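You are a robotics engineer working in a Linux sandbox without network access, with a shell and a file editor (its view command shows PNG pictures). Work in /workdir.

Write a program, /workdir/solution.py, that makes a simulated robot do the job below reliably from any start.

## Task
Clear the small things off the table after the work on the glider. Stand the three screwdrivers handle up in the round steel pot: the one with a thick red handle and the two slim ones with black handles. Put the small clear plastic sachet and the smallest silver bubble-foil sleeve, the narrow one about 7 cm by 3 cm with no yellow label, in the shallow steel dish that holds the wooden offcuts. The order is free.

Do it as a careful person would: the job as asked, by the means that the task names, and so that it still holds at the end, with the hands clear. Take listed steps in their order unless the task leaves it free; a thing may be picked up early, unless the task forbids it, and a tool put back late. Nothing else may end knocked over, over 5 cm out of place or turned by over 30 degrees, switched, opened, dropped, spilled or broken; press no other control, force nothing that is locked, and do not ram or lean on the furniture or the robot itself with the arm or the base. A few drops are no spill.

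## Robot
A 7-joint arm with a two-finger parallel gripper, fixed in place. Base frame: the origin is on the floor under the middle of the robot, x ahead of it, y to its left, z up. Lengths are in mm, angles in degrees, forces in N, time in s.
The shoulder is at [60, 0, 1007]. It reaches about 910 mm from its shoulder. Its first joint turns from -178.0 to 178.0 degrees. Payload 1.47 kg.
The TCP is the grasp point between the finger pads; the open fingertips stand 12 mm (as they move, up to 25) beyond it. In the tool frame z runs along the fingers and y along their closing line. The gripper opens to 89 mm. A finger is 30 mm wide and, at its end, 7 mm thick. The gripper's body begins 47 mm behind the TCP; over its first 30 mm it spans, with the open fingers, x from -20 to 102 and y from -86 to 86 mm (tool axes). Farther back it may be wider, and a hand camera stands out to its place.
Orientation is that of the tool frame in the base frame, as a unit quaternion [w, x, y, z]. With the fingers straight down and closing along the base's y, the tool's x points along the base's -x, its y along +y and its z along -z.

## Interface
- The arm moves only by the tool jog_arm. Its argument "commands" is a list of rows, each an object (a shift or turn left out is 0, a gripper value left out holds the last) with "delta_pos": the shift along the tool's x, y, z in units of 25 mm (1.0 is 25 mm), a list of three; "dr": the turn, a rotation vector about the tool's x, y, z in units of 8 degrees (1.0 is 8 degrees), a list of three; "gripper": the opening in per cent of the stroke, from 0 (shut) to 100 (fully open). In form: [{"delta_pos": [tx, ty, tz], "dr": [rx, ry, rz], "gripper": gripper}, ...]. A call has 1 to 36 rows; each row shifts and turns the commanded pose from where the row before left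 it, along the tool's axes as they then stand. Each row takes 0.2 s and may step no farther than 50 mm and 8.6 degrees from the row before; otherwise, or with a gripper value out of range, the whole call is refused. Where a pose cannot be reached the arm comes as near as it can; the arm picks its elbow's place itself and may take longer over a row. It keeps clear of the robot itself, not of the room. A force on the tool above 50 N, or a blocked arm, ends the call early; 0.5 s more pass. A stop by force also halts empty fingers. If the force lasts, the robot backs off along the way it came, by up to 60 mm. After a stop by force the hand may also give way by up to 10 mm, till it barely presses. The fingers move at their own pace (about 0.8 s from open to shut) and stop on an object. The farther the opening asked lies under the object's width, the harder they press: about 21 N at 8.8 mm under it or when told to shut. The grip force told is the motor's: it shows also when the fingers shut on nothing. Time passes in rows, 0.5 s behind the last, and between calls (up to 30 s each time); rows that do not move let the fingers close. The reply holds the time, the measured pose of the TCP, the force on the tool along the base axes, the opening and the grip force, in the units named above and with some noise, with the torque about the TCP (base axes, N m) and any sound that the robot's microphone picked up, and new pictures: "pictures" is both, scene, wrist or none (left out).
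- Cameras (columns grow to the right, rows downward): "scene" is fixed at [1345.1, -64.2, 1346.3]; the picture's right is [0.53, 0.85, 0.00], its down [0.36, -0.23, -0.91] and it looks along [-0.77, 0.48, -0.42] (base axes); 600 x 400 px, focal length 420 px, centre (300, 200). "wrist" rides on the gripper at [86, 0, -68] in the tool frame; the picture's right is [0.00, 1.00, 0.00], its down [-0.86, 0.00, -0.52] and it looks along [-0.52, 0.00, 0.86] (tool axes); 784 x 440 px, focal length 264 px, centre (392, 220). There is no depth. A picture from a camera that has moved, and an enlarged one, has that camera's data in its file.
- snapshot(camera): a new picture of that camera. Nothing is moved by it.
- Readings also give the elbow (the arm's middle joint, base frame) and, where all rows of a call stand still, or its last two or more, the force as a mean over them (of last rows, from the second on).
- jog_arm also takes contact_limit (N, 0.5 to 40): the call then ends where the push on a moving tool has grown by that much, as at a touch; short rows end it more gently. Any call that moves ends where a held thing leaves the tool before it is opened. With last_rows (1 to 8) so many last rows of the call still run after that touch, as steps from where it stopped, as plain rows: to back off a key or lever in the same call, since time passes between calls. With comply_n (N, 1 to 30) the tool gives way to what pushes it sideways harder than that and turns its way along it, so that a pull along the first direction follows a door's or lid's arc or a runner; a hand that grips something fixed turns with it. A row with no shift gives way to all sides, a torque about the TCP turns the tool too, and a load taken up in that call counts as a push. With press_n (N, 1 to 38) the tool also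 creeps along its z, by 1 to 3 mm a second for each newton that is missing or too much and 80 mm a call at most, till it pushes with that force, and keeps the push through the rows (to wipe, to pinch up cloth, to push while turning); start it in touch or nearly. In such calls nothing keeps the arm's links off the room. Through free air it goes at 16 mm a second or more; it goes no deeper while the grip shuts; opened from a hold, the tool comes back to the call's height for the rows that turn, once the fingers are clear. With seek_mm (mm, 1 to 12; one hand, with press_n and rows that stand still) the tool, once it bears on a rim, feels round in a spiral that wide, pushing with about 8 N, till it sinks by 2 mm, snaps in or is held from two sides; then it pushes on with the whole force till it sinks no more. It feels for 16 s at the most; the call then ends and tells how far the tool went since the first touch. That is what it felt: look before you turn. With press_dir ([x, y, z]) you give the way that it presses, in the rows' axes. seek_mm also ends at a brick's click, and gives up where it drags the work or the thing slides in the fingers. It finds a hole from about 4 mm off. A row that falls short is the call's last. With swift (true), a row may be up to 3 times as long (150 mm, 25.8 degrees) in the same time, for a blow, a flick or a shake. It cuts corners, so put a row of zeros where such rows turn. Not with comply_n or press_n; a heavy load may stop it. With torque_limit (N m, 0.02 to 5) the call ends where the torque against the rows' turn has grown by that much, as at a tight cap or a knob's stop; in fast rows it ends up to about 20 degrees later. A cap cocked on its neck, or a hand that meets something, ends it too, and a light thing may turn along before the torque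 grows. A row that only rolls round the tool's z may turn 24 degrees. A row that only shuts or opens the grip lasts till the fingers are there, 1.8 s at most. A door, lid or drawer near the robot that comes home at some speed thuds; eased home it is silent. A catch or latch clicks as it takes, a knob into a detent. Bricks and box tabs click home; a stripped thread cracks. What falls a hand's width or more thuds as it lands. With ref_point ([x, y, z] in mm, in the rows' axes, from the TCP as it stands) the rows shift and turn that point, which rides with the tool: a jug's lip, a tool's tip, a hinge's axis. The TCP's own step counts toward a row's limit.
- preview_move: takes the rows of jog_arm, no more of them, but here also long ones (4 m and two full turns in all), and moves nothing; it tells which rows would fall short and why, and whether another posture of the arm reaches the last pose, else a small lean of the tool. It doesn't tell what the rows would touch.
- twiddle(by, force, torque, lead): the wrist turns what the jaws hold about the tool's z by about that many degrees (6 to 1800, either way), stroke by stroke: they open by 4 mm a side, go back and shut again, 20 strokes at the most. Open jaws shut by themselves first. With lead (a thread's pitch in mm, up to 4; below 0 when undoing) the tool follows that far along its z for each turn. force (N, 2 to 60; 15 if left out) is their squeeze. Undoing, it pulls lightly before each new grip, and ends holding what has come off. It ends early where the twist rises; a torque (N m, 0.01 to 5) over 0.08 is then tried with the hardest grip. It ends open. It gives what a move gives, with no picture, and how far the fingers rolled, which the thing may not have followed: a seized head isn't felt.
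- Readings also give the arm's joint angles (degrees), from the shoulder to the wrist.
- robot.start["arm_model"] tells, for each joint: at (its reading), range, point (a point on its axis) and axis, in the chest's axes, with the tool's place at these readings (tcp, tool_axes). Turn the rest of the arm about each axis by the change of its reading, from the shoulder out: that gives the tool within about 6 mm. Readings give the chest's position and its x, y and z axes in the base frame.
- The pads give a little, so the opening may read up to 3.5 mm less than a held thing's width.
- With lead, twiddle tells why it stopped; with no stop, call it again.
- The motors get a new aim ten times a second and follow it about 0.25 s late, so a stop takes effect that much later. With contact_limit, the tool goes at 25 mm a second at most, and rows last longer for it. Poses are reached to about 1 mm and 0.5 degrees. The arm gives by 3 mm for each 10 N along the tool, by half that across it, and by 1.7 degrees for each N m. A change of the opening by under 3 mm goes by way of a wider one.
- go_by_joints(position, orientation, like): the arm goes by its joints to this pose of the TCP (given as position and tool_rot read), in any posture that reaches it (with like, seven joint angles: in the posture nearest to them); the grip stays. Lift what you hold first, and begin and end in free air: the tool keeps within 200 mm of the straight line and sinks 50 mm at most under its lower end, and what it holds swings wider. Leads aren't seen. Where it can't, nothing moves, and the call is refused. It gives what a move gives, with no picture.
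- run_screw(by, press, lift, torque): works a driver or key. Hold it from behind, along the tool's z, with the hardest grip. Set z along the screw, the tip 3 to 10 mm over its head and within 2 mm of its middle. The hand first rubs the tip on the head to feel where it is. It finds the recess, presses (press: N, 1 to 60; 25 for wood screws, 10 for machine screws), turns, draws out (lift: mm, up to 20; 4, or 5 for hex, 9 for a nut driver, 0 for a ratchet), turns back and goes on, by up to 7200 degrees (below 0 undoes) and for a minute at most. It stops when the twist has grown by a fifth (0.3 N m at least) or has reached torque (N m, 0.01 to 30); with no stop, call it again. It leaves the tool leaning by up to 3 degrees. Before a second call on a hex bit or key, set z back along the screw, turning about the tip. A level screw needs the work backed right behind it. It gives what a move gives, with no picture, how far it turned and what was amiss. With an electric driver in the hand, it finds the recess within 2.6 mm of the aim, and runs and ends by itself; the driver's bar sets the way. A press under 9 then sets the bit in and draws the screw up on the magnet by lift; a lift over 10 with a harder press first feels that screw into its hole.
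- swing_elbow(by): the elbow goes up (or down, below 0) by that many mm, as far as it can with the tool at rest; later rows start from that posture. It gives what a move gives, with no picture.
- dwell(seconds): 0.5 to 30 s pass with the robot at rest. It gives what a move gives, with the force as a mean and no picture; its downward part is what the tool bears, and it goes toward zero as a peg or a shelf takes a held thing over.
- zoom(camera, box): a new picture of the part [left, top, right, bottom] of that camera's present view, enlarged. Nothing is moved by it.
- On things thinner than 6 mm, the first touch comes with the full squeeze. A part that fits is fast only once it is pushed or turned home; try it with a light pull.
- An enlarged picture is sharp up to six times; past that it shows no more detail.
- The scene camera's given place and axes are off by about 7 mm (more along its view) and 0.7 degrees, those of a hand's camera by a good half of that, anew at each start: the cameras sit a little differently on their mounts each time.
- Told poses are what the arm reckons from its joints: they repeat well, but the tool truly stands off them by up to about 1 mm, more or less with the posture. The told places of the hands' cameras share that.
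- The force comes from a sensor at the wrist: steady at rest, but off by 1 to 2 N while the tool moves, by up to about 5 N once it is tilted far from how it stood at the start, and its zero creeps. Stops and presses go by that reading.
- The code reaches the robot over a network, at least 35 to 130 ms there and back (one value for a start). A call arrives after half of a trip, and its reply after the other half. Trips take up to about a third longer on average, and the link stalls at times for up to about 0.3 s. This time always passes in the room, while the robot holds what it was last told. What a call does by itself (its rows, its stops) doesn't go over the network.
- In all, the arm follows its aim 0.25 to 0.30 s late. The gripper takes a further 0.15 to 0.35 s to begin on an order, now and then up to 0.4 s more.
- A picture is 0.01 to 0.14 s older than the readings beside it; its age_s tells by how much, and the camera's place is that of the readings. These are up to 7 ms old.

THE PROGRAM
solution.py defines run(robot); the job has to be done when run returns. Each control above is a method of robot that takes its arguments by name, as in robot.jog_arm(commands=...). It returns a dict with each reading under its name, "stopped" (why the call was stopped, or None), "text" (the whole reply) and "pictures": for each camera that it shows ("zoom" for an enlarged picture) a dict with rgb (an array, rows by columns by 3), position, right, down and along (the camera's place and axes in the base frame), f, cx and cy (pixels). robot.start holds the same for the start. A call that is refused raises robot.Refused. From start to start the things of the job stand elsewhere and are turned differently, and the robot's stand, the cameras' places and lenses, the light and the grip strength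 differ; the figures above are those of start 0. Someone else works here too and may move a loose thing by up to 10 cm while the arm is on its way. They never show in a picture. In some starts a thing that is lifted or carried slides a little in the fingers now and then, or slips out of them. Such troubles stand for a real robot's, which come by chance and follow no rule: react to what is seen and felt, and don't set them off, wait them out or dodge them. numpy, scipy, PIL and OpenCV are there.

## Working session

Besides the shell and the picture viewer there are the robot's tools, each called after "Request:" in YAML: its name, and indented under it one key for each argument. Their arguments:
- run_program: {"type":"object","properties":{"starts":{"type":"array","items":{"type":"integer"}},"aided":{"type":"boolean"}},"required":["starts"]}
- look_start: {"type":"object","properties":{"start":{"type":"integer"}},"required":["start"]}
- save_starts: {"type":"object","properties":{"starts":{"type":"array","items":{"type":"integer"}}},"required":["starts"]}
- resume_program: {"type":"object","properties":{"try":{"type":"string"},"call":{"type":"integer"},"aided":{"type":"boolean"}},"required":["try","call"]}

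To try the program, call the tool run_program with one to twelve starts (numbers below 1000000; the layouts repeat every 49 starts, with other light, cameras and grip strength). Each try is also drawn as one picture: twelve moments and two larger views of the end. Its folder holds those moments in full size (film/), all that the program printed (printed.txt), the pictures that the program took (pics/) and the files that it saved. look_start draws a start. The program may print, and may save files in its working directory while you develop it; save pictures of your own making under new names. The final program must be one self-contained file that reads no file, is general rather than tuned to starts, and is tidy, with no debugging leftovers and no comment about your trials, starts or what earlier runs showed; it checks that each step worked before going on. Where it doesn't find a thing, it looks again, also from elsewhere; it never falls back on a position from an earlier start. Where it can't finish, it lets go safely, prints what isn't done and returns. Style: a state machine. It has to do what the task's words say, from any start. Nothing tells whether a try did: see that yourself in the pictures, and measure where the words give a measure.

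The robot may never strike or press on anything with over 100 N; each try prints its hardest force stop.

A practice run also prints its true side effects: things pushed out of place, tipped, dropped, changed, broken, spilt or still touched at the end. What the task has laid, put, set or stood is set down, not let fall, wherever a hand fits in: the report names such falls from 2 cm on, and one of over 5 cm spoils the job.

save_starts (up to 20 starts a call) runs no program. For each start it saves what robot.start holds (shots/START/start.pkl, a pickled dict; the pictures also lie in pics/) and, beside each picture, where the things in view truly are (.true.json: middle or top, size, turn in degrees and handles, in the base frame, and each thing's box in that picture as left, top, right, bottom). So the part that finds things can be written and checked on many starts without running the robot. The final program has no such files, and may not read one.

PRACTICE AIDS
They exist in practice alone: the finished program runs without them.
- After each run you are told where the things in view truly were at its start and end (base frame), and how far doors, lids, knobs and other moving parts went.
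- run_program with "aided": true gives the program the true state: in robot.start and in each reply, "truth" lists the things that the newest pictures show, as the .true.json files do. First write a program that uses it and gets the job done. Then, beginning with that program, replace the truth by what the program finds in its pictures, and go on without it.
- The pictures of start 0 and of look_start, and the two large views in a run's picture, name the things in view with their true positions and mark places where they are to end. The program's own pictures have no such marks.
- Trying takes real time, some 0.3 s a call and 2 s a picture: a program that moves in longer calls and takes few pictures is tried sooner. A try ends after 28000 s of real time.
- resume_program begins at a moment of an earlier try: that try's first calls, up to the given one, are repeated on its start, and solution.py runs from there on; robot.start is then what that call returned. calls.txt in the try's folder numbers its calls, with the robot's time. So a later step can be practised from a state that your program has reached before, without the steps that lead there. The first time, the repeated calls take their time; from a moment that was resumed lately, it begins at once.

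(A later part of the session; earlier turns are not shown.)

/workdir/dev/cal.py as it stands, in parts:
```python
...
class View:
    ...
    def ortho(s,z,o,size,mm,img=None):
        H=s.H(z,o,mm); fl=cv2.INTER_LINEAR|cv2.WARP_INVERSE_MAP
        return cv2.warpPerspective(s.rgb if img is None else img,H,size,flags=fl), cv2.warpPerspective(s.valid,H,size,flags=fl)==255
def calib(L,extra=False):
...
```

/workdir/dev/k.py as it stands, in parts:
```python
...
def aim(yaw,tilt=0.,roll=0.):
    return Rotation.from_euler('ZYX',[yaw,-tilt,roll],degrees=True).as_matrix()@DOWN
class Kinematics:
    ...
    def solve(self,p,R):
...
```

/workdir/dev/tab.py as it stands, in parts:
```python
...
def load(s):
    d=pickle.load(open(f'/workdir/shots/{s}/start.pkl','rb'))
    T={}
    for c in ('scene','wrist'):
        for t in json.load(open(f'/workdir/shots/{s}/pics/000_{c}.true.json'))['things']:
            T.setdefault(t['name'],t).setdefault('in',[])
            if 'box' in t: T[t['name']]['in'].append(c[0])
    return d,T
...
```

Request:
run_program:
  starts: [1,3,6,7,10,17,67,21,25,28,33,34]
  aided: true

```text
start 1: the program ran to its end; ended at 43 s after 35 calls; force stops 0; side effects: none; picture: runs/006_start1/film.png
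truly, at the start (base frame, mm): hex driver middle [554.0, 441.0, 804.0], turned -151.0 degrees; brush pot middle [617.0, 135.0, 840.0], turned -115.0 degrees; foam model stand middle [726.0, 638.0, 943.0], turned -45.0 degrees; precision screwdriver middle [701.0, -24.0, 804.0], turned -171.0 degrees; flat screwdriver middle [457.0, 6.0, 809.0], turned -101.0 degrees; padded propeller sleeve middle [244.0, 546.0, 804.0], turned 111.0 degrees; parts dish middle [360.0, 347.0, 809.0], turned -45.0 degrees; small spares sachet middle [167.0, 386.0, 802.0], turned -136.0 degrees; balsa offcut middle [373.0, 315.0, 810.0], turned -65.0 degrees; balsa offcut middle [358.0, 347.0, 810.0], turned -95.0 degrees
truly, at the end (base frame, mm): hex driver middle [554.0, 441.0, 804.0], turned -151.0 degrees; brush pot middle [617.0, 135.0, 840.0], turned -115.0 degrees; foam model stand middle [726.0, 638.0, 943.0], turned -45.0 degrees; precision screwdriver middle [701.0, -24.0, 804.0], turned -171.0 degrees; flat screwdriver middle [457.0, 6.0, 809.0], turned -101.0 degrees; padded propeller sleeve middle [244.0, 546.0, 804.0], turned 111.0 degrees; parts dish middle [360.0, 347.0, 809.0], turned -45.0 degrees; small spares sachet middle [167.0, 386.0, 802.0], turned -136.0 degrees; checker test button middle [882.0, 62.0, 820.0], slid to -0.0 (shut 0.0, open 2.0); battery checker middle [902.0, 82.0, 823.0], turned -45.0 degrees; battery pack middle [940.0, 0.0, 836.0], turned -39.0 degrees; hex key holder middle [725.0, 295.0, 810.0], turned 147.0 degrees; finest hex key middle [697.0, 307.0, 818.0], turned 147.0 degrees; fine hex key middle [704.0, 305.0, 820.0], turned 147.0 degrees; slim hex key middle [718.0, 301.0, 816.0], turned 147.0 degrees; small hex key middle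 [736.0, 294.0, 816.0], turned 147.0 degrees
truly, parts that move: starboard aileron turns from -18 (shut) to 18 (open) degrees: 5.5 at the start, 5.5 to 5.5 on the way, 5.5 at the end; port aileron turns from -18 (shut) to 18 (open) degrees: 0 at the start, 0 to 0 on the way, 0 at the end; servo tester knob turns from -70 (shut) to 70 (open) degrees: 0 at the start, 0 to 0 on the way, 0 at the end; checker test button slides from 0 (shut) to 2 (open) mm: -0 at the start, -0 to -0 on the way, -0 at the end

start 3: the program ran to its end; ended at 44 s after 35 calls; force stops 0; side effects: none; picture: runs/006_start3/film.png
truly, at the start (base frame, mm): hex driver middle [625.0, 441.0, 804.0], turned -151.0 degrees; brush pot middle [561.0, 220.0, 840.0], turned 177.0 degrees; foam model stand middle [797.0, 638.0, 943.0], turned -45.0 degrees; precision screwdriver middle [812.0, 38.0, 804.0], turned -77.0 degrees; flat screwdriver middle [648.0, -30.0, 809.0], turned 127.0 degrees; padded propeller sleeve middle [360.0, 528.0, 804.0], turned 69.0 degrees; parts dish middle [431.0, 347.0, 809.0], turned -45.0 degrees; small spares sachet middle [296.0, 369.0, 802.0], turned 99.0 degrees; balsa offcut middle [443.0, 315.0, 810.0], turned -65.0 degrees; balsa offcut middle [428.0, 347.0, 810.0], turned -95.0 degrees
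truly, at the end (base frame, mm): hex driver middle [625.0, 441.0, 804.0], turned -151.0 degrees; brush pot middle [561.0, 220.0, 840.0], turned 177.0 degrees; foam model stand middle [797.0, 638.0, 943.0], turned -45.0 degrees; precision screwdriver middle [812.0, 38.0, 804.0], turned -77.0 degrees; flat screwdriver middle [648.0, -30.0, 809.0], turned 127.0 degrees; padded propeller sleeve middle [360.0, 528.0, 804.0], turned 69.0 degrees; parts dish middle [431.0, 347.0, 809.0], turned -45.0 degrees; hex key holder middle [795.0, 295.0, 810.0], turned 147.0 degrees; finest hex key middle [768.0, 307.0, 818.0], turned 147.0 degrees; fine hex key middle [775.0, 305.0, 820.0], turned 147.0 degrees; slim hex key middle [788.0, 301.0, 816.0], turned 147.0 degrees; checker test button middle [952.0, 62.0, 820.0], slid to -0.0 (shut 0.0, open 2.0); small hex key middle [807.0, 294.0, 816.0], turned 147.0 degrees; balsa offcut middle [443.0, 315.0, 810.0], turned -65.0 degrees; medium hex key middle [803.0, 300.0, 817.0], turned 147.0 degrees; large hex key middle [804.0, 303.0, 808.0], turned 147.0 degrees
truly, parts that move: starboard aileron turns from -18 (shut) to 18 (open) degrees: 5.5 at the start, 5.5 to 5.5 on the way, 5.5 at the end; port aileron turns from -18 (shut) to 18 (open) degrees: 0 at the start, 0 to 0 on the way, 0 at the end; checker test button slides from 0 (shut) to 2 (open) mm: -0 at the start, -0 to -0 on the way, -0 at the end

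start 6: the program ran to its end; ended at 45 s after 35 calls; force stops 0; side effects: none; picture: runs/006_start6/film.png
truly, at the start (base frame, mm): hex driver middle [654.0, -30.0, 804.0], turned 164.0 degrees; brush pot middle [526.0, -188.0, 840.0], turned -36.0 degrees; foam model stand middle [915.0, -12.0, 943.0], turned -90.0 degrees; precision screwdriver middle [385.0, -522.0, 804.0], turned 114.0 degrees; flat screwdriver middle [271.0, -103.0, 809.0], turned 48.0 degrees; padded propeller sleeve middle [542.0, 209.0, 804.0], turned -45.0 degrees; parts dish middle [450.0, 40.0, 809.0], turned -90.0 degrees; small spares sachet middle [388.0, 264.0, 802.0], turned -98.0 degrees; balsa offcut middle [448.0, 42.0, 810.0], turned -140.0 degrees; balsa offcut middle [460.0, 75.0, 810.0], turned -170.0 degrees; balsa offcut middle [436.0, 9.0, 810.0], turned -110.0 degrees; port aileron middle [801.0, 159.0, 1086.0], turned to 0.0 degrees (shut -18.0, open 18.0)
truly, at the end (base frame, mm): hex driver middle [654.0, -30.0, 804.0], turned 164.0 degrees; brush pot middle [526.0, -188.0, 840.0], turned -36.0 degrees; foam model stand middle [915.0, -12.0, 943.0], turned -90.0 degrees; precision screwdriver middle [385.0, -522.0, 804.0], turned 114.0 degrees; flat screwdriver middle [271.0, -103.0, 809.0], turned 48.0 degrees; padded propeller sleeve middle [542.0, 209.0, 804.0], turned -45.0 degrees; parts dish middle [450.0, 40.0, 809.0], turned -90.0 degrees; small spares sachet middle [388.0, 264.0, 802.0], turned -98.0 degrees; checker test button middle [617.0, -530.0, 820.0], slid to -0.0 (shut 0.0, open 2.0); battery pack middle [615.0, -615.0, 836.0], turned -84.0 degrees; battery checker middle [645.0, -530.0, 823.0], turned -90.0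 degrees; battery pack middle [675.0, -665.0, 836.0], turned -98.0 degrees; hex key holder middle [671.0, -254.0, 810.0], turned 102.0 degrees; slim hex key middle [670.0, -245.0, 816.0], turned 102.0 degrees; fine hex key middle [664.0, -233.0, 820.0], turned 102.0 degrees; finest hex key middle [660.0, -226.0, 818.0], turned 102.0 degrees
truly, parts that move: port aileron turns from -18 (shut) to 18 (open) degrees: 0 at the start, 0 to 0 on the way, 0 at the end; starboard aileron turns from -18 (shut) to 18 (open) degrees: 5.5 at the start, 5.5 to 5.5 on the way, 5.5 at the end; second folding propeller half turns from 0 (shut) to 85 (open) degrees: -0 at the start, -0 to -0 on the way, -0 at the end; servo tester knob turns from -70 (shut) to 70 (open) degrees: 0 at the start, 0 to 0 on the way, 0 at the end; checker test button slides from 0 (shut) to 2 (open) mm: -0 at the start, -0 to -0 on the way, -0 at the end

start 7: the program ran to its end; ended at 44 s after 35 calls; force stops 0; side effects: none; picture: runs/006_start7/film.png
truly, at the start (base frame, mm): hex driver middle [654.0, -80.0, 804.0], turned 164.0 degrees; brush pot middle [511.0, -345.0, 840.0], turned 106.0 degrees; foam model stand middle [915.0, -63.0, 943.0], turned -90.0 degrees; precision screwdriver middle [527.0, -521.0, 804.0], turned 44.0 degrees; flat screwdriver middle [422.0, -118.0, 809.0], turned -164.0 degrees; padded propeller sleeve middle [520.0, 122.0, 804.0], turned -56.0 degrees; parts dish middle [450.0, -10.0, 809.0], turned -90.0 degrees; small spares sachet middle [368.0, 143.0, 802.0], turned 142.0 degrees; balsa offcut middle [448.0, -8.0, 810.0], turned -140.0 degrees; balsa offcut middle [436.0, -41.0, 810.0], turned -110.0 degrees; balsa offcut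 middle [460.0, 25.0, 810.0], turned -170.0 degrees; port aileron middle [801.0, 109.0, 1086.0], turned to 0.0 degrees (shut -18.0, open 18.0); carbon glider wing middle [819.0, -50.0, 1095.0], turned -90.0 degrees
truly, at the end (base frame, mm): hex driver middle [654.0, -80.0, 804.0], turned 164.0 degrees; brush pot middle [511.0, -345.0, 840.0], turned 106.0 degrees; foam model stand middle [915.0, -63.0, 943.0], turned -90.0 degrees; precision screwdriver middle [527.0, -521.0, 804.0], turned 44.0 degrees; flat screwdriver middle [422.0, -118.0, 809.0], turned -164.0 degrees; padded propeller sleeve middle [520.0, 122.0, 804.0], turned -56.0 degrees; parts dish middle [450.0, -10.0, 809.0], turned -90.0 degrees; small spares sachet middle [368.0, 143.0, 802.0], turned 142.0 degrees; checker test button middle [617.0, -580.0, 820.0], slid to -0.0 (shut 0.0, open 2.0); hex key holder middle [671.0, -304.0, 810.0], turned 102.0 degrees; finest hex key middle [660.0, -276.0, 818.0], turned 102.0 degrees; fine hex key middle [664.0, -283.0, 820.0], turned 102.0 degrees; battery checker middle [645.0, -580.0, 823.0], turned -90.0 degrees; slim hex key middle [670.0, -295.0, 816.0], turned 102.0 degrees; small hex key middle [678.0, -313.0, 816.0], turned 102.0 degrees; medium hex key middle [680.0, -306.0, 817.0], turned 102.0 degrees
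truly, parts that move: port aileron turns from -18 (shut) to 18 (open) degrees: 0 at the start, 0 to 0 on the way, 0 at the end; starboard aileron turns from -18 (shut) to 18 (open) degrees: 5.5 at the start, 5.5 to 5.5 on the way, 5.5 at the end; servo tester knob turns from -70 (shut) to 70 (open) degrees: 0 at the start, 0 to 0 on the way, 0 at the end; checker test button slides from 0 (shut) to 2 (open) mm: -0 at the start, -0 to -0 on the way, -0 at the end

start 10: the program ran to its end; ended at 42 s after 35 calls; force stops 0; side effects: none; picture: runs/006_start10/film.png
truly, at the start (base frame, mm): hex driver middle [554.0, 512.0, 804.0], turned -151.0 degrees; brush pot middle [690.0, 152.0, 840.0], turned -115.0 degrees; foam model stand middle [726.0, 709.0, 943.0], turned -45.0 degrees; precision screwdriver middle [665.0, 292.0, 804.0], turned -73.0 degrees; flat screwdriver middle [445.0, 134.0, 809.0], turned 110.0 degrees; padded propeller sleeve middle [288.0, 627.0, 804.0], turned 53.0 degrees; parts dish middle [360.0, 417.0, 809.0], turned -45.0 degrees; small spares sachet middle [190.0, 507.0, 802.0], turned -101.0 degrees; balsa offcut middle [343.0, 449.0, 810.0], turned -125.0 degrees; balsa offcut middle [358.0, 417.0, 810.0], turned -95.0 degrees; balsa offcut middle [372.0, 386.0, 810.0], turned -65.0 degrees
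truly, at the end (base frame, mm): hex driver middle [554.0, 512.0, 804.0], turned -151.0 degrees; brush pot middle [690.0, 152.0, 840.0], turned -115.0 degrees; foam model stand middle [726.0, 709.0, 943.0], turned -45.0 degrees; precision screwdriver middle [665.0, 292.0, 804.0], turned -73.0 degrees; flat screwdriver middle [445.0, 134.0, 809.0], turned 110.0 degrees; padded propeller sleeve middle [288.0, 627.0, 804.0], turned 53.0 degrees; parts dish middle [360.0, 417.0, 809.0], turned -45.0 degrees; small spares sachet middle [190.0, 507.0, 802.0], turned -101.0 degrees; finest hex key middle [697.0, 378.0, 818.0], turned 147.0 degrees; fine hex key middle [704.0, 376.0, 820.0], turned 147.0 degrees; hex key holder middle [725.0, 366.0, 810.0], turned 147.0 degrees; slim hex key middle [718.0, 372.0, 816.0], turned 147.0 degrees; small hex key middle [736.0, 364.0, 816.0], turned 147.0 degrees; medium hex key middle [732.0, 370.0, 817.0], turned 147.0 degrees; large hex key middle [733.0, 373.0, 808.0], turned 147.0 degrees; largest hex key middle [729.0, 381.0, 808.0], turned 147.0 degrees
truly, parts that move: starboard aileron turns from -18 (shut) to 18 (open) degrees: 5.5 at the start, 5.5 to 5.5 on the way, 5.5 at the end; starboard pushrod slides from -3 (shut) to 3 (open) mm: -0.7 at the start, -0.7 to -0.7 on the way, -0.7 at the end; port aileron turns from -18 (shut) to 18 (open) degrees: 0 at the start, 0 to 0 on the way, 0 at the end

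start 17: the program ran to its end; ended at 41 s after 35 calls; force stops 0; side effects: none; picture: runs/006_start17/film.png
truly, at the start (base frame, mm): hex driver middle [554.0, 441.0, 804.0], turned -151.0 degrees; brush pot middle [550.0, 252.0, 840.0], turned 66.0 degrees; foam model stand middle [726.0, 638.0, 943.0], turned -45.0 degrees; precision screwdriver middle [559.0, 33.0, 804.0], turned 116.0 degrees; flat screwdriver middle [260.0, 238.0, 809.0], turned -53.0 degrees; padded propeller sleeve middle [380.0, 471.0, 804.0], turned -76.0 degrees; parts dish middle [360.0, 347.0, 809.0], turned -45.0 degrees; small spares sachet middle [247.0, 413.0, 802.0], turned -21.0 degrees; balsa offcut middle [343.0, 378.0, 810.0], turned -125.0 degrees; balsa offcut middle [358.0, 347.0, 810.0], turned -95.0 degrees; balsa offcut middle [373.0, 315.0, 810.0], turned -65.0 degrees
truly, at the end (base frame, mm): hex driver middle [554.0, 441.0, 804.0], turned -151.0 degrees; brush pot middle [550.0, 252.0, 840.0], turned 66.0 degrees; foam model stand middle [726.0, 638.0, 943.0], turned -45.0 degrees; precision screwdriver middle [559.0, 33.0, 804.0], turned 116.0 degrees; flat screwdriver middle [260.0, 238.0, 809.0], turned -53.0 degrees; padded propeller sleeve middle [380.0, 471.0, 804.0], turned -76.0 degrees; parts dish middle [360.0, 347.0, 809.0], turned -45.0 degrees; small spares sachet middle [247.0, 413.0, 802.0], turned -21.0 degrees; balsa offcut middle [373.0, 315.0, 810.0], turned -65.0 degrees; balsa offcut middle [358.0, 347.0, 810.0], turned -95.0 degrees; hex key holder middle [725.0, 295.0, 810.0], turned 147.0 degrees; balsa offcut middle [343.0, 378.0, 810.0], turned -125.0 degrees; large hex key middle [733.0, 303.0, 808.0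], turned 147.0 degrees; largest hex key middle [729.0, 311.0, 808.0], turned 147.0 degrees; checker test button middle [882.0, 62.0, 820.0], slid to -0.0 (shut 0.0, open 2.0)
truly, parts that move: starboard aileron turns from -18 (shut) to 18 (open) degrees: 5.5 at the start, 5.5 to 5.5 on the way, 5.5 at the end; port aileron turns from -18 (shut) to 18 (open) degrees: 0 at the start, 0 to 0 on the way, 0 at the end; checker test button slides from 0 (shut) to 2 (open) mm: -0 at the start, -0 to -0 on the way, -0 at the end

start 67: the program ran to its end; ended at 51 s after 91 calls; force stops 0; side effects: none; picture: runs/006_start67/film.png
truly, at the start (base frame, mm): hex driver middle [654.0, -80.0, 804.0], turned 164.0 degrees; brush pot middle [528.0, -274.0, 840.0], turned -8.0 degrees; foam model stand middle [915.0, -62.0, 943.0], turned -90.0 degrees; precision screwdriver middle [604.0, -479.0, 804.0], turned 24.0 degrees; flat screwdriver middle [300.0, -159.0, 809.0], turned 103.0 degrees; padded propeller sleeve middle [452.0, 134.0, 804.0], turned -59.0 degrees; parts dish middle [450.0, -10.0, 809.0], turned -90.0 degrees; small spares sachet middle [233.0, 83.0, 802.0], turned 174.0 degrees; balsa offcut middle [460.0, 25.0, 810.0], turned -170.0 degrees; balsa offcut middle [448.0, -8.0, 810.0], turned -140.0 degrees; balsa offcut middle [436.0, -41.0, 810.0], turned -110.0 degrees; port aileron middle [801.0, 109.0, 1086.0], turned to 0.0 degrees (shut -18.0, open 18.0)
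truly, at the end (base frame, mm): hex driver middle [654.0, -80.0, 804.0], turned 164.0 degrees; brush pot middle [528.0, -274.0, 840.0], turned -8.0 degrees; foam model stand middle [915.0, -62.0, 943.0], turned -90.0 degrees; precision screwdriver middle [604.0, -479.0, 804.0], turned 24.0 degrees; flat screwdriver middle [300.0, -159.0, 809.0], turned 103.0 degrees; padded propeller sleeve middle [452.0, 134.0, 804.0], turned -59.0 degrees; parts dish middle [450.0, -10.0, 809.0], turned -90.0 degrees; small spares sachet middle [233.0, 83.0, 802.0], turned 174.0 degrees; balsa offcut middle [448.0, -8.0, 810.0], turned -140.0 degrees; balsa offcut middle [436.0, -41.0, 810.0], turned -110.0 degrees; balsa offcut middle [460.0, 25.0, 810.0], turned -170.0 degrees; padded wing sleeve middle [716.0, -24.0, 806.0], turned -90.0 degrees; padded tail sleeve middle [735.0, 112.0, 805.0], turned -90.0 degrees; padded nose sleeve middle [771.0, 5.0, 805.0], turned -90.0 degrees; port aileron middle [801.0, 109.0, 1086.0], turned to 0.0 degrees (shut -18.0, open 18.0); carbon glider wing middle [819.0, -50.0, 1095.0], turned -90.0 degrees
truly, parts that move: port aileron turns from -18 (shut) to 18 (open) degrees: 0 at the start, 0 to 0 on the way, 0 at the end; starboard aileron turns from -18 (shut) to 18 (open) degrees: 5.5 at the start, 5.5 to 5.5 on the way, 5.5 at the end; servo tester knob turns from -70 (shut) to 70 (open) degrees: 0 at the start, 0 to 0 on the way, 0 at the end; checker test button slides from 0 (shut) to 2 (open) mm: -0 at the start, -0 to -0 on the way, -0 at the end

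start 21: the program ran to its end; ended at 44 s after 35 calls; force stops 0; side effects: none; picture: runs/006_start21/film.png
truly, at the start (base frame, mm): hex driver middle [554.0, 512.0, 804.0], turned -151.0 degrees; brush pot middle [528.0, 273.0, 840.0], turned -3.0 degrees; foam model stand middle [726.0, 709.0, 943.0], turned -45.0 degrees; precision screwdriver middle [550.0, 147.0, 804.0], turned -149.0 degrees; flat screwdriver middle [503.0, -38.0, 809.0], turned 148.0 degrees; padded propeller sleeve middle [355.0, 564.0, 804.0], turned -16.0 degrees; parts dish middle [361.0, 417.0, 809.0], turned -45.0 degrees; small spares sachet middle [169.0, 563.0, 802.0], turned -36.0 degrees
truly, at the end (base frame, mm): hex driver middle [554.0, 512.0, 804.0], turned -151.0 degrees; brush pot middle [528.0, 273.0, 840.0], turned -3.0 degrees; foam model stand middle [726.0, 709.0, 943.0], turned -45.0 degrees; precision screwdriver middle [550.0, 147.0, 804.0], turned -149.0 degrees; flat screwdriver middle [503.0, -38.0, 809.0], turned 148.0 degrees; padded propeller sleeve middle [355.0, 564.0, 804.0], turned -16.0 degrees; parts dish middle [361.0, 417.0, 809.0], turned -45.0 degrees; small spares sachet middle [169.0, 563.0, 802.0], turned -36.0 degrees; balsa offcut middle [373.0, 385.0, 810.0], turned -65.0 degrees; balsa offcut middle [358.0, 417.0, 810.0], turned -95.0 degrees; hex key holder middle [725.0, 366.0, 810.0], turned 147.0 degrees; balsa offcut middle [343.0, 449.0, 810.0], turned -125.0 degrees; largest hex key middle [729.0, 381.0, 808.0], turned 147.0 degrees
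truly, parts that move: starboard aileron turns from -18 (shut) to 18 (open) degrees: 5.5 at the start, 5.5 to 5.5 on the way, 5.5 at the end; port pushrod slides from -3 (shut) to 3 (open) mm: -0 at the start, -0 to -0 on the way, -0 at the end; port aileron turns from -18 (shut) to 18 (open) degrees: 0 at the start, 0 to 0 on the way, 0 at the end

start 25: the program ran to its end; ended at 42 s after 35 calls; force stops 0; side effects: none; picture: runs/006_start25/film.png
truly, at the start (base frame, mm): hex driver middle [554.0, 441.0, 804.0], turned -151.0 degrees; brush pot middle [606.0, 264.0, 840.0], turned -112.0 degrees; foam model stand middle [726.0, 638.0, 943.0], turned -45.0 degrees; precision screwdriver middle [771.0, 150.0, 804.0], turned 172.0 degrees; flat screwdriver middle [344.0, 168.0, 809.0], turned 13.0 degrees; padded propeller sleeve middle [240.0, 482.0, 804.0], turned -124.0 degrees; parts dish middle [360.0, 347.0, 809.0], turned -45.0 degrees; small spares sachet middle [141.0, 261.0, 802.0], turned 25.0 degrees
truly, at the end (base frame, mm): hex driver middle [554.0, 441.0, 804.0], turned -151.0 degrees; brush pot middle [606.0, 264.0, 840.0], turned -112.0 degrees; foam model stand middle [726.0, 638.0, 943.0], turned -45.0 degrees; precision screwdriver middle [771.0, 150.0, 804.0], turned 172.0 degrees; flat screwdriver middle [344.0, 168.0, 809.0], turned 13.0 degrees; padded propeller sleeve middle [240.0, 482.0, 804.0], turned -124.0 degrees; parts dish middle [360.0, 347.0, 809.0], turned -45.0 degrees; small spares sachet middle [141.0, 261.0, 802.0], turned 25.0 degrees; hex key holder middle [725.0, 295.0, 810.0], turned 147.0 degrees; finest hex key middle [697.0, 307.0, 818.0], turned 147.0 degrees; fine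 hex key middle [704.0, 305.0, 820.0], turned 147.0 degrees; slim hex key middle [718.0, 301.0, 816.0], turned 147.0 degrees; small hex key middle [736.0, 294.0, 816.0], turned 147.0 degrees; medium hex key middle [732.0, 300.0, 817.0], turned 147.0 degrees; large hex key middle [733.0, 303.0, 808.0], turned 147.0 degrees; largest hex key middle [729.0, 311.0, 808.0], turned 147.0 degrees
truly, parts that move: starboard aileron turns from -18 (shut) to 18 (open) degrees: 5.5 at the start, 5.5 to 5.5 on the way, 5.5 at the end; port aileron turns from -18 (shut) to 18 (open) degrees: 0 at the start, 0 to 0 on the way, 0 at the end; checker test button slides from 0 (shut) to 2 (open) mm: -0 at the start, -0 to -0 on the way, -0 at the end

start 28: the program ran to its end; ended at 43 s after 35 calls; force stops 0; side effects: none; picture: runs/006_start28/film.png
truly, at the start (base frame, mm): hex driver middle [554.0, 441.0, 804.0], turned -151.0 degrees; brush pot middle [718.0, 95.0, 840.0], turned 22.0 degrees; foam model stand middle [726.0, 638.0, 943.0], turned -45.0 degrees; precision screwdriver middle [535.0, 17.0, 804.0], turned -174.0 degrees; flat screwdriver middle [614.0, 188.0, 809.0], turned 24.0 degrees; padded propeller sleeve middle [271.0, 488.0, 804.0], turned 47.0 degrees; parts dish middle [360.0, 347.0, 809.0], turned -45.0 degrees; small spares sachet middle [205.0, 406.0, 802.0], turned 39.0 degrees; balsa offcut middle [373.0, 315.0, 810.0], turned -65.0 degrees; balsa offcut middle [358.0, 347.0, 810.0], turned -95.0 degrees
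truly, at the end (base frame, mm): hex driver middle [554.0, 441.0, 804.0], turned -151.0 degrees; brush pot middle [718.0, 95.0, 840.0], turned 22.0 degrees; foam model stand middle [726.0, 638.0, 943.0], turned -45.0 degrees; precision screwdriver middle [535.0, 17.0, 804.0], turned -174.0 degrees; flat screwdriver middle [614.0, 188.0, 809.0], turned 24.0 degrees; padded propeller sleeve middle [271.0, 488.0, 804.0], turned 47.0 degrees; parts dish middle [360.0, 347.0, 809.0], turned -45.0 degrees; small spares sachet middle [205.0, 406.0, 802.0], turned 39.0 degrees; balsa offcut middle [373.0, 315.0, 810.0], turned -65.0 degrees; balsa offcut middle [358.0, 347.0, 810.0], turned -95.0 degrees; balsa offcut middle [343.0, 378.0, 810.0], turned -125.0 degrees; hex key holder middle [725.0, 295.0, 810.0], turned 147.0 degrees
truly, parts that move: starboard aileron turns from -18 (shut) to 18 (open) degrees: 5.5 at the start, 5.5 to 5.5 on the way, 5.5 at the end; port aileron turns from -18 (shut) to 18 (open) degrees: 0 at the start, 0 to 0 on the way, 0 at the end; checker test button slides from 0 (shut) to 2 (open) mm: -0 at the start, -0 to -0 on the way, -0 at the end

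start 33: the program ran to its end; ended at 43 s after 35 calls; force stops 0; side effects: none; picture: runs/006_start33/film.png
truly, at the start (base frame, mm): hex driver middle [589.0, 476.0, 804.0], turned -151.0 degrees; brush pot middle [689.0, 175.0, 840.0], turned 88.0 degrees; foam model stand middle [761.0, 674.0, 943.0], turned -45.0 degrees; precision screwdriver middle [470.0, 4.0, 804.0], turned -62.0 degrees; flat screwdriver middle [366.0, 127.0, 809.0], turned 135.0 degrees; padded propeller sleeve middle [437.0, 504.0, 804.0], turned 124.0 degrees; parts dish middle [396.0, 382.0, 809.0], turned -45.0 degrees; small spares sachet middle [224.0, 394.0, 802.0], turned 86.0 degrees; balsa offcut middle [393.0, 382.0, 810.0], turned -95.0 degrees; balsa offcut middle [408.0, 350.0, 810.0], turned -65.0 degrees; balsa offcut middle [378.0, 414.0, 810.0], turned -125.0 degrees
truly, at the end (base frame, mm): hex driver middle [589.0, 476.0, 804.0], turned -151.0 degrees; brush pot middle [689.0, 175.0, 840.0], turned 88.0 degrees; foam model stand middle [761.0, 674.0, 943.0], turned -45.0 degrees; precision screwdriver middle [470.0, 4.0, 804.0], turned -62.0 degrees; flat screwdriver middle [366.0, 127.0, 809.0], turned 135.0 degrees; padded propeller sleeve middle [437.0, 504.0, 804.0], turned 124.0 degrees; parts dish middle [396.0, 382.0, 809.0], turned -45.0 degrees; small spares sachet middle [224.0, 394.0, 802.0], turned 86.0 degrees; balsa offcut middle [408.0, 350.0, 810.0], turned -65.0 degrees; balsa offcut middle [393.0, 382.0, 810.0], turned -95.0 degrees
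truly, parts that move: starboard aileron turns from -18 (shut) to 18 (open) degrees: 5.5 at the start, 5.5 to 5.5 on the way, 5.5 at the end; port aileron turns from -18 (shut) to 18 (open) degrees: 0 at the start, 0 to 0 on the way, 0 at the end

start 34: the program ran to its end; ended at 42 s after 35 calls; force stops 0; side effects: none; picture: runs/006_start34/film.png
truly, at the start (base frame, mm): hex driver middle [519.0, 476.0, 804.0], turned -151.0 degrees; brush pot middle [529.0, 344.0, 840.0], turned -29.0 degrees; foam model stand middle [691.0, 673.0, 943.0], turned -45.0 degrees; precision screwdriver middle [625.0, -27.0, 804.0], turned 100.0 degrees; flat screwdriver middle [390.0, 274.0, 809.0], turned -141.0 degrees; padded propeller sleeve middle [260.0, 498.0, 804.0], turned 91.0 degrees; parts dish middle [325.0, 382.0, 809.0], turned -45.0 degrees; small spares sachet middle [118.0, 291.0, 802.0], turned -68.0 degrees; balsa offcut middle [308.0, 414.0, 810.0], turned -125.0 degrees; balsa offcut middle [322.0, 382.0, 810.0], turned -95.0 degrees; balsa offcut middle [337.0, 350.0, 810.0], turned -65.0 degrees; port aileron middle [489.0, 714.0, 1086.0], turned to 0.0 degrees (shut -18.0, open 18.0)
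truly, at the end (base frame, mm): hex driver middle [519.0, 476.0, 804.0], turned -151.0 degrees; brush pot middle [529.0, 344.0, 840.0], turned -29.0 degrees; foam model stand middle [691.0, 673.0, 943.0], turned -45.0 degrees; precision screwdriver middle [625.0, -27.0, 804.0], turned 100.0 degrees; flat screwdriver middle [390.0, 274.0, 809.0], turned -141.0 degrees; padded propeller sleeve middle [260.0, 498.0, 804.0], turned 91.0 degrees; parts dish middle [325.0, 382.0, 809.0], turned -45.0 degrees; small spares sachet middle [118.0, 291.0, 802.0], turned -68.0 degrees; checker test button middle [846.0, 97.0, 820.0], slid to -0.0 (shut 0.0, open 2.0); battery pack middle [905.0, 35.0, 836.0], turned -39.0 degrees; battery checker middle [866.0, 117.0, 823.0], turned -45.0 degrees; hex key holder middle [689.0, 330.0, 810.0], turned 147.0 degrees; finest hex key middle [662.0, 342.0, 818.0], turned 147.0 degrees; fine hex key middle [669.0, 340.0, 820.0], turned 147.0 degrees; slim hex key middle [683.0, 336.0, 816.0], turned 147.0 degrees; small hex key middle [701.0, 329.0, 816.0], turned 147.0 degrees
truly, parts that move: port aileron turns from -18 (shut) to 18 (open) degrees: 0 at the start, 0 to 0 on the way, 0 at the end; starboard aileron turns from -18 (shut) to 18 (open) degrees: 5.5 at the start, 5.5 to 5.5 on the way, 5.5 at the end; checker test button slides from 0 (shut) to 2 (open) mm: -0 at the start, -0 to -0 on the way, -0 at the end
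```

```bash
cd /workdir; sed -e 's/would fall short: //; s/(1 is at the shoulder)//; s/of the arm reaches the last pose//; s/reaches the last pose from here//; s/every row is in reach/OK/; s/the arm would meet the robot.s body/BODY/; s/degrees/d/g' runs/006_start67/prev.txt | cut -c1-170
```

```text
150 0 0 7 OK
150 90 0 10 row 9, 10 (row 9: BODY; short by 33.0 mm and 0.0 d; another posture )
150 150 0 13 row 12, 13 (row 12: BODY; short by 7.0 mm and 0.0 d; another posture )
150 0 -10 7 OK
150 0 -20 7 OK
150 45 -20 8 OK
150 150 15 13 OK
150 150 40 13 OK
150 110 40 11 OK
170 0 0 7 OK
170 90 0 10 OK
170 150 0 13 OK
170 0 -10 7 OK
170 0 -20 7 OK
170 45 -20 8 OK
170 150 15 13 OK
170 150 40 13 OK
170 110 40 11 OK
190 0 0 6 OK
190 90 0 10 OK
190 150 0 13 OK
190 0 -10 6 OK
190 0 -20 7 OK
190 45 -20 8 OK
190 150 15 13 OK
190 150 40 13 OK
190 110 40 11 OK
210 0 0 6 OK
210 90 0 10 OK
210 150 0 13 OK
210 0 -10 6 OK
210 0 -20 7 OK
210 45 -20 8 OK
210 150 15 13 OK
210 150 40 13 OK
210 110 40 11 OK
240 0 0 6 OK
240 90 0 10 OK
240 150 0 13 OK
240 0 -10 6 OK
240 0 -20 7 OK
240 45 -20 8 OK
240 150 15 13 OK
240 150 40 13 OK
240 110 40 11 OK
280 0 0 6 OK
280 90 0 10 OK
280 150 0 13 OK
280 0 -10 6 OK
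280 0 -20 7 OK
280 45 -20 8 OK
280 150 15 13 OK
280 150 40 13 OK
280 110 40 11 OK
```

```bash
cd /workdir; cat > dev/f.py <<'E'
import sys; sys.path.insert(0,'/workdir/dev')
from cal import *
import glob,io,contextlib
rows=[]
for s in (1,7,10,17,67,25):
    L=pickle.load(open(f'runs/006_start{s}/log.pkl','rb'))
    with contextlib.redirect_stdout(io.StringIO()): V,z=calib(L[:8])
    print(s,V[0].mount.round(2),round(z,2))
    T={t['name']:t for l in L for t in l.get('truth',[])}
    r=[]
    for l in L:
        if 'zoom' in l['pictures']:
            v=View(l['pictures']['zoom'],V[0].mount); t=T[l['target']]; c=t['centre']
            h={'brush pot':880,'parts dish':818,'small spares sachet':803}.get(l['target'],c[2])
            im,_=v.ortho(h,(c[0]-100,c[1]-100),(401,401),.5)
            im=cv2.warpAffine(im,cv2.getRotationMatrix2D((200,200),t['yaw']+(90 if 'driver' in t['name'] or 'dish' in t['name'] else 0),1),(401,401))
            w=40 if 'driver' in t['name'] else 100
            r.append(im[35:365,200-w:200+w,::-1])
    rows.append(np.hstack(r))
cv2.imwrite('dev/a.png',np.vstack(rows))
from k import *
K=Kinematics(L[0]); K.limits=K.limits+np.radians([-7,7])
q,ok=K.solve([[60+r,0,826] for r in (150,170,190,220,260)],[aim(0)]*5); print(np.degrees(q).round(),ok)
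E
python3 dev/f.py
```

```text
1 [ 2.89  0.81 -0.47 -0.35  0.25 -0.37] 798.63
7 [ 3.55 -2.36  5.05 -0.03 -0.33 -0.2 ] 799.44
10 [-1.62  0.06 -2.29  0.43 -0.2  -0.11] 799.42
17 [-1.24 -1.27 -6.52  0.31  0.52 -0.48] 799.56
67 [-1.87  2.21  3.37  0.26  0.51 -0.43] 798.8
25 [-4.77  0.83  0.16  0.19  0.12  0.23] 799.55
[[ -0. -81.  -0. 180.  -0.  72.  -0.]
 [ -0. -65.  -0. 180.  -0.  60.  -0.]
 [ -0. -53.  -0. 180.  -0.  52.  -0.]
 [ -0. -41.  -0. 176.  -0.  44.  -0.]
 [ -0. -28.  -0. 169.  -0.  39.  -0.]] [False False False  True  True]
```

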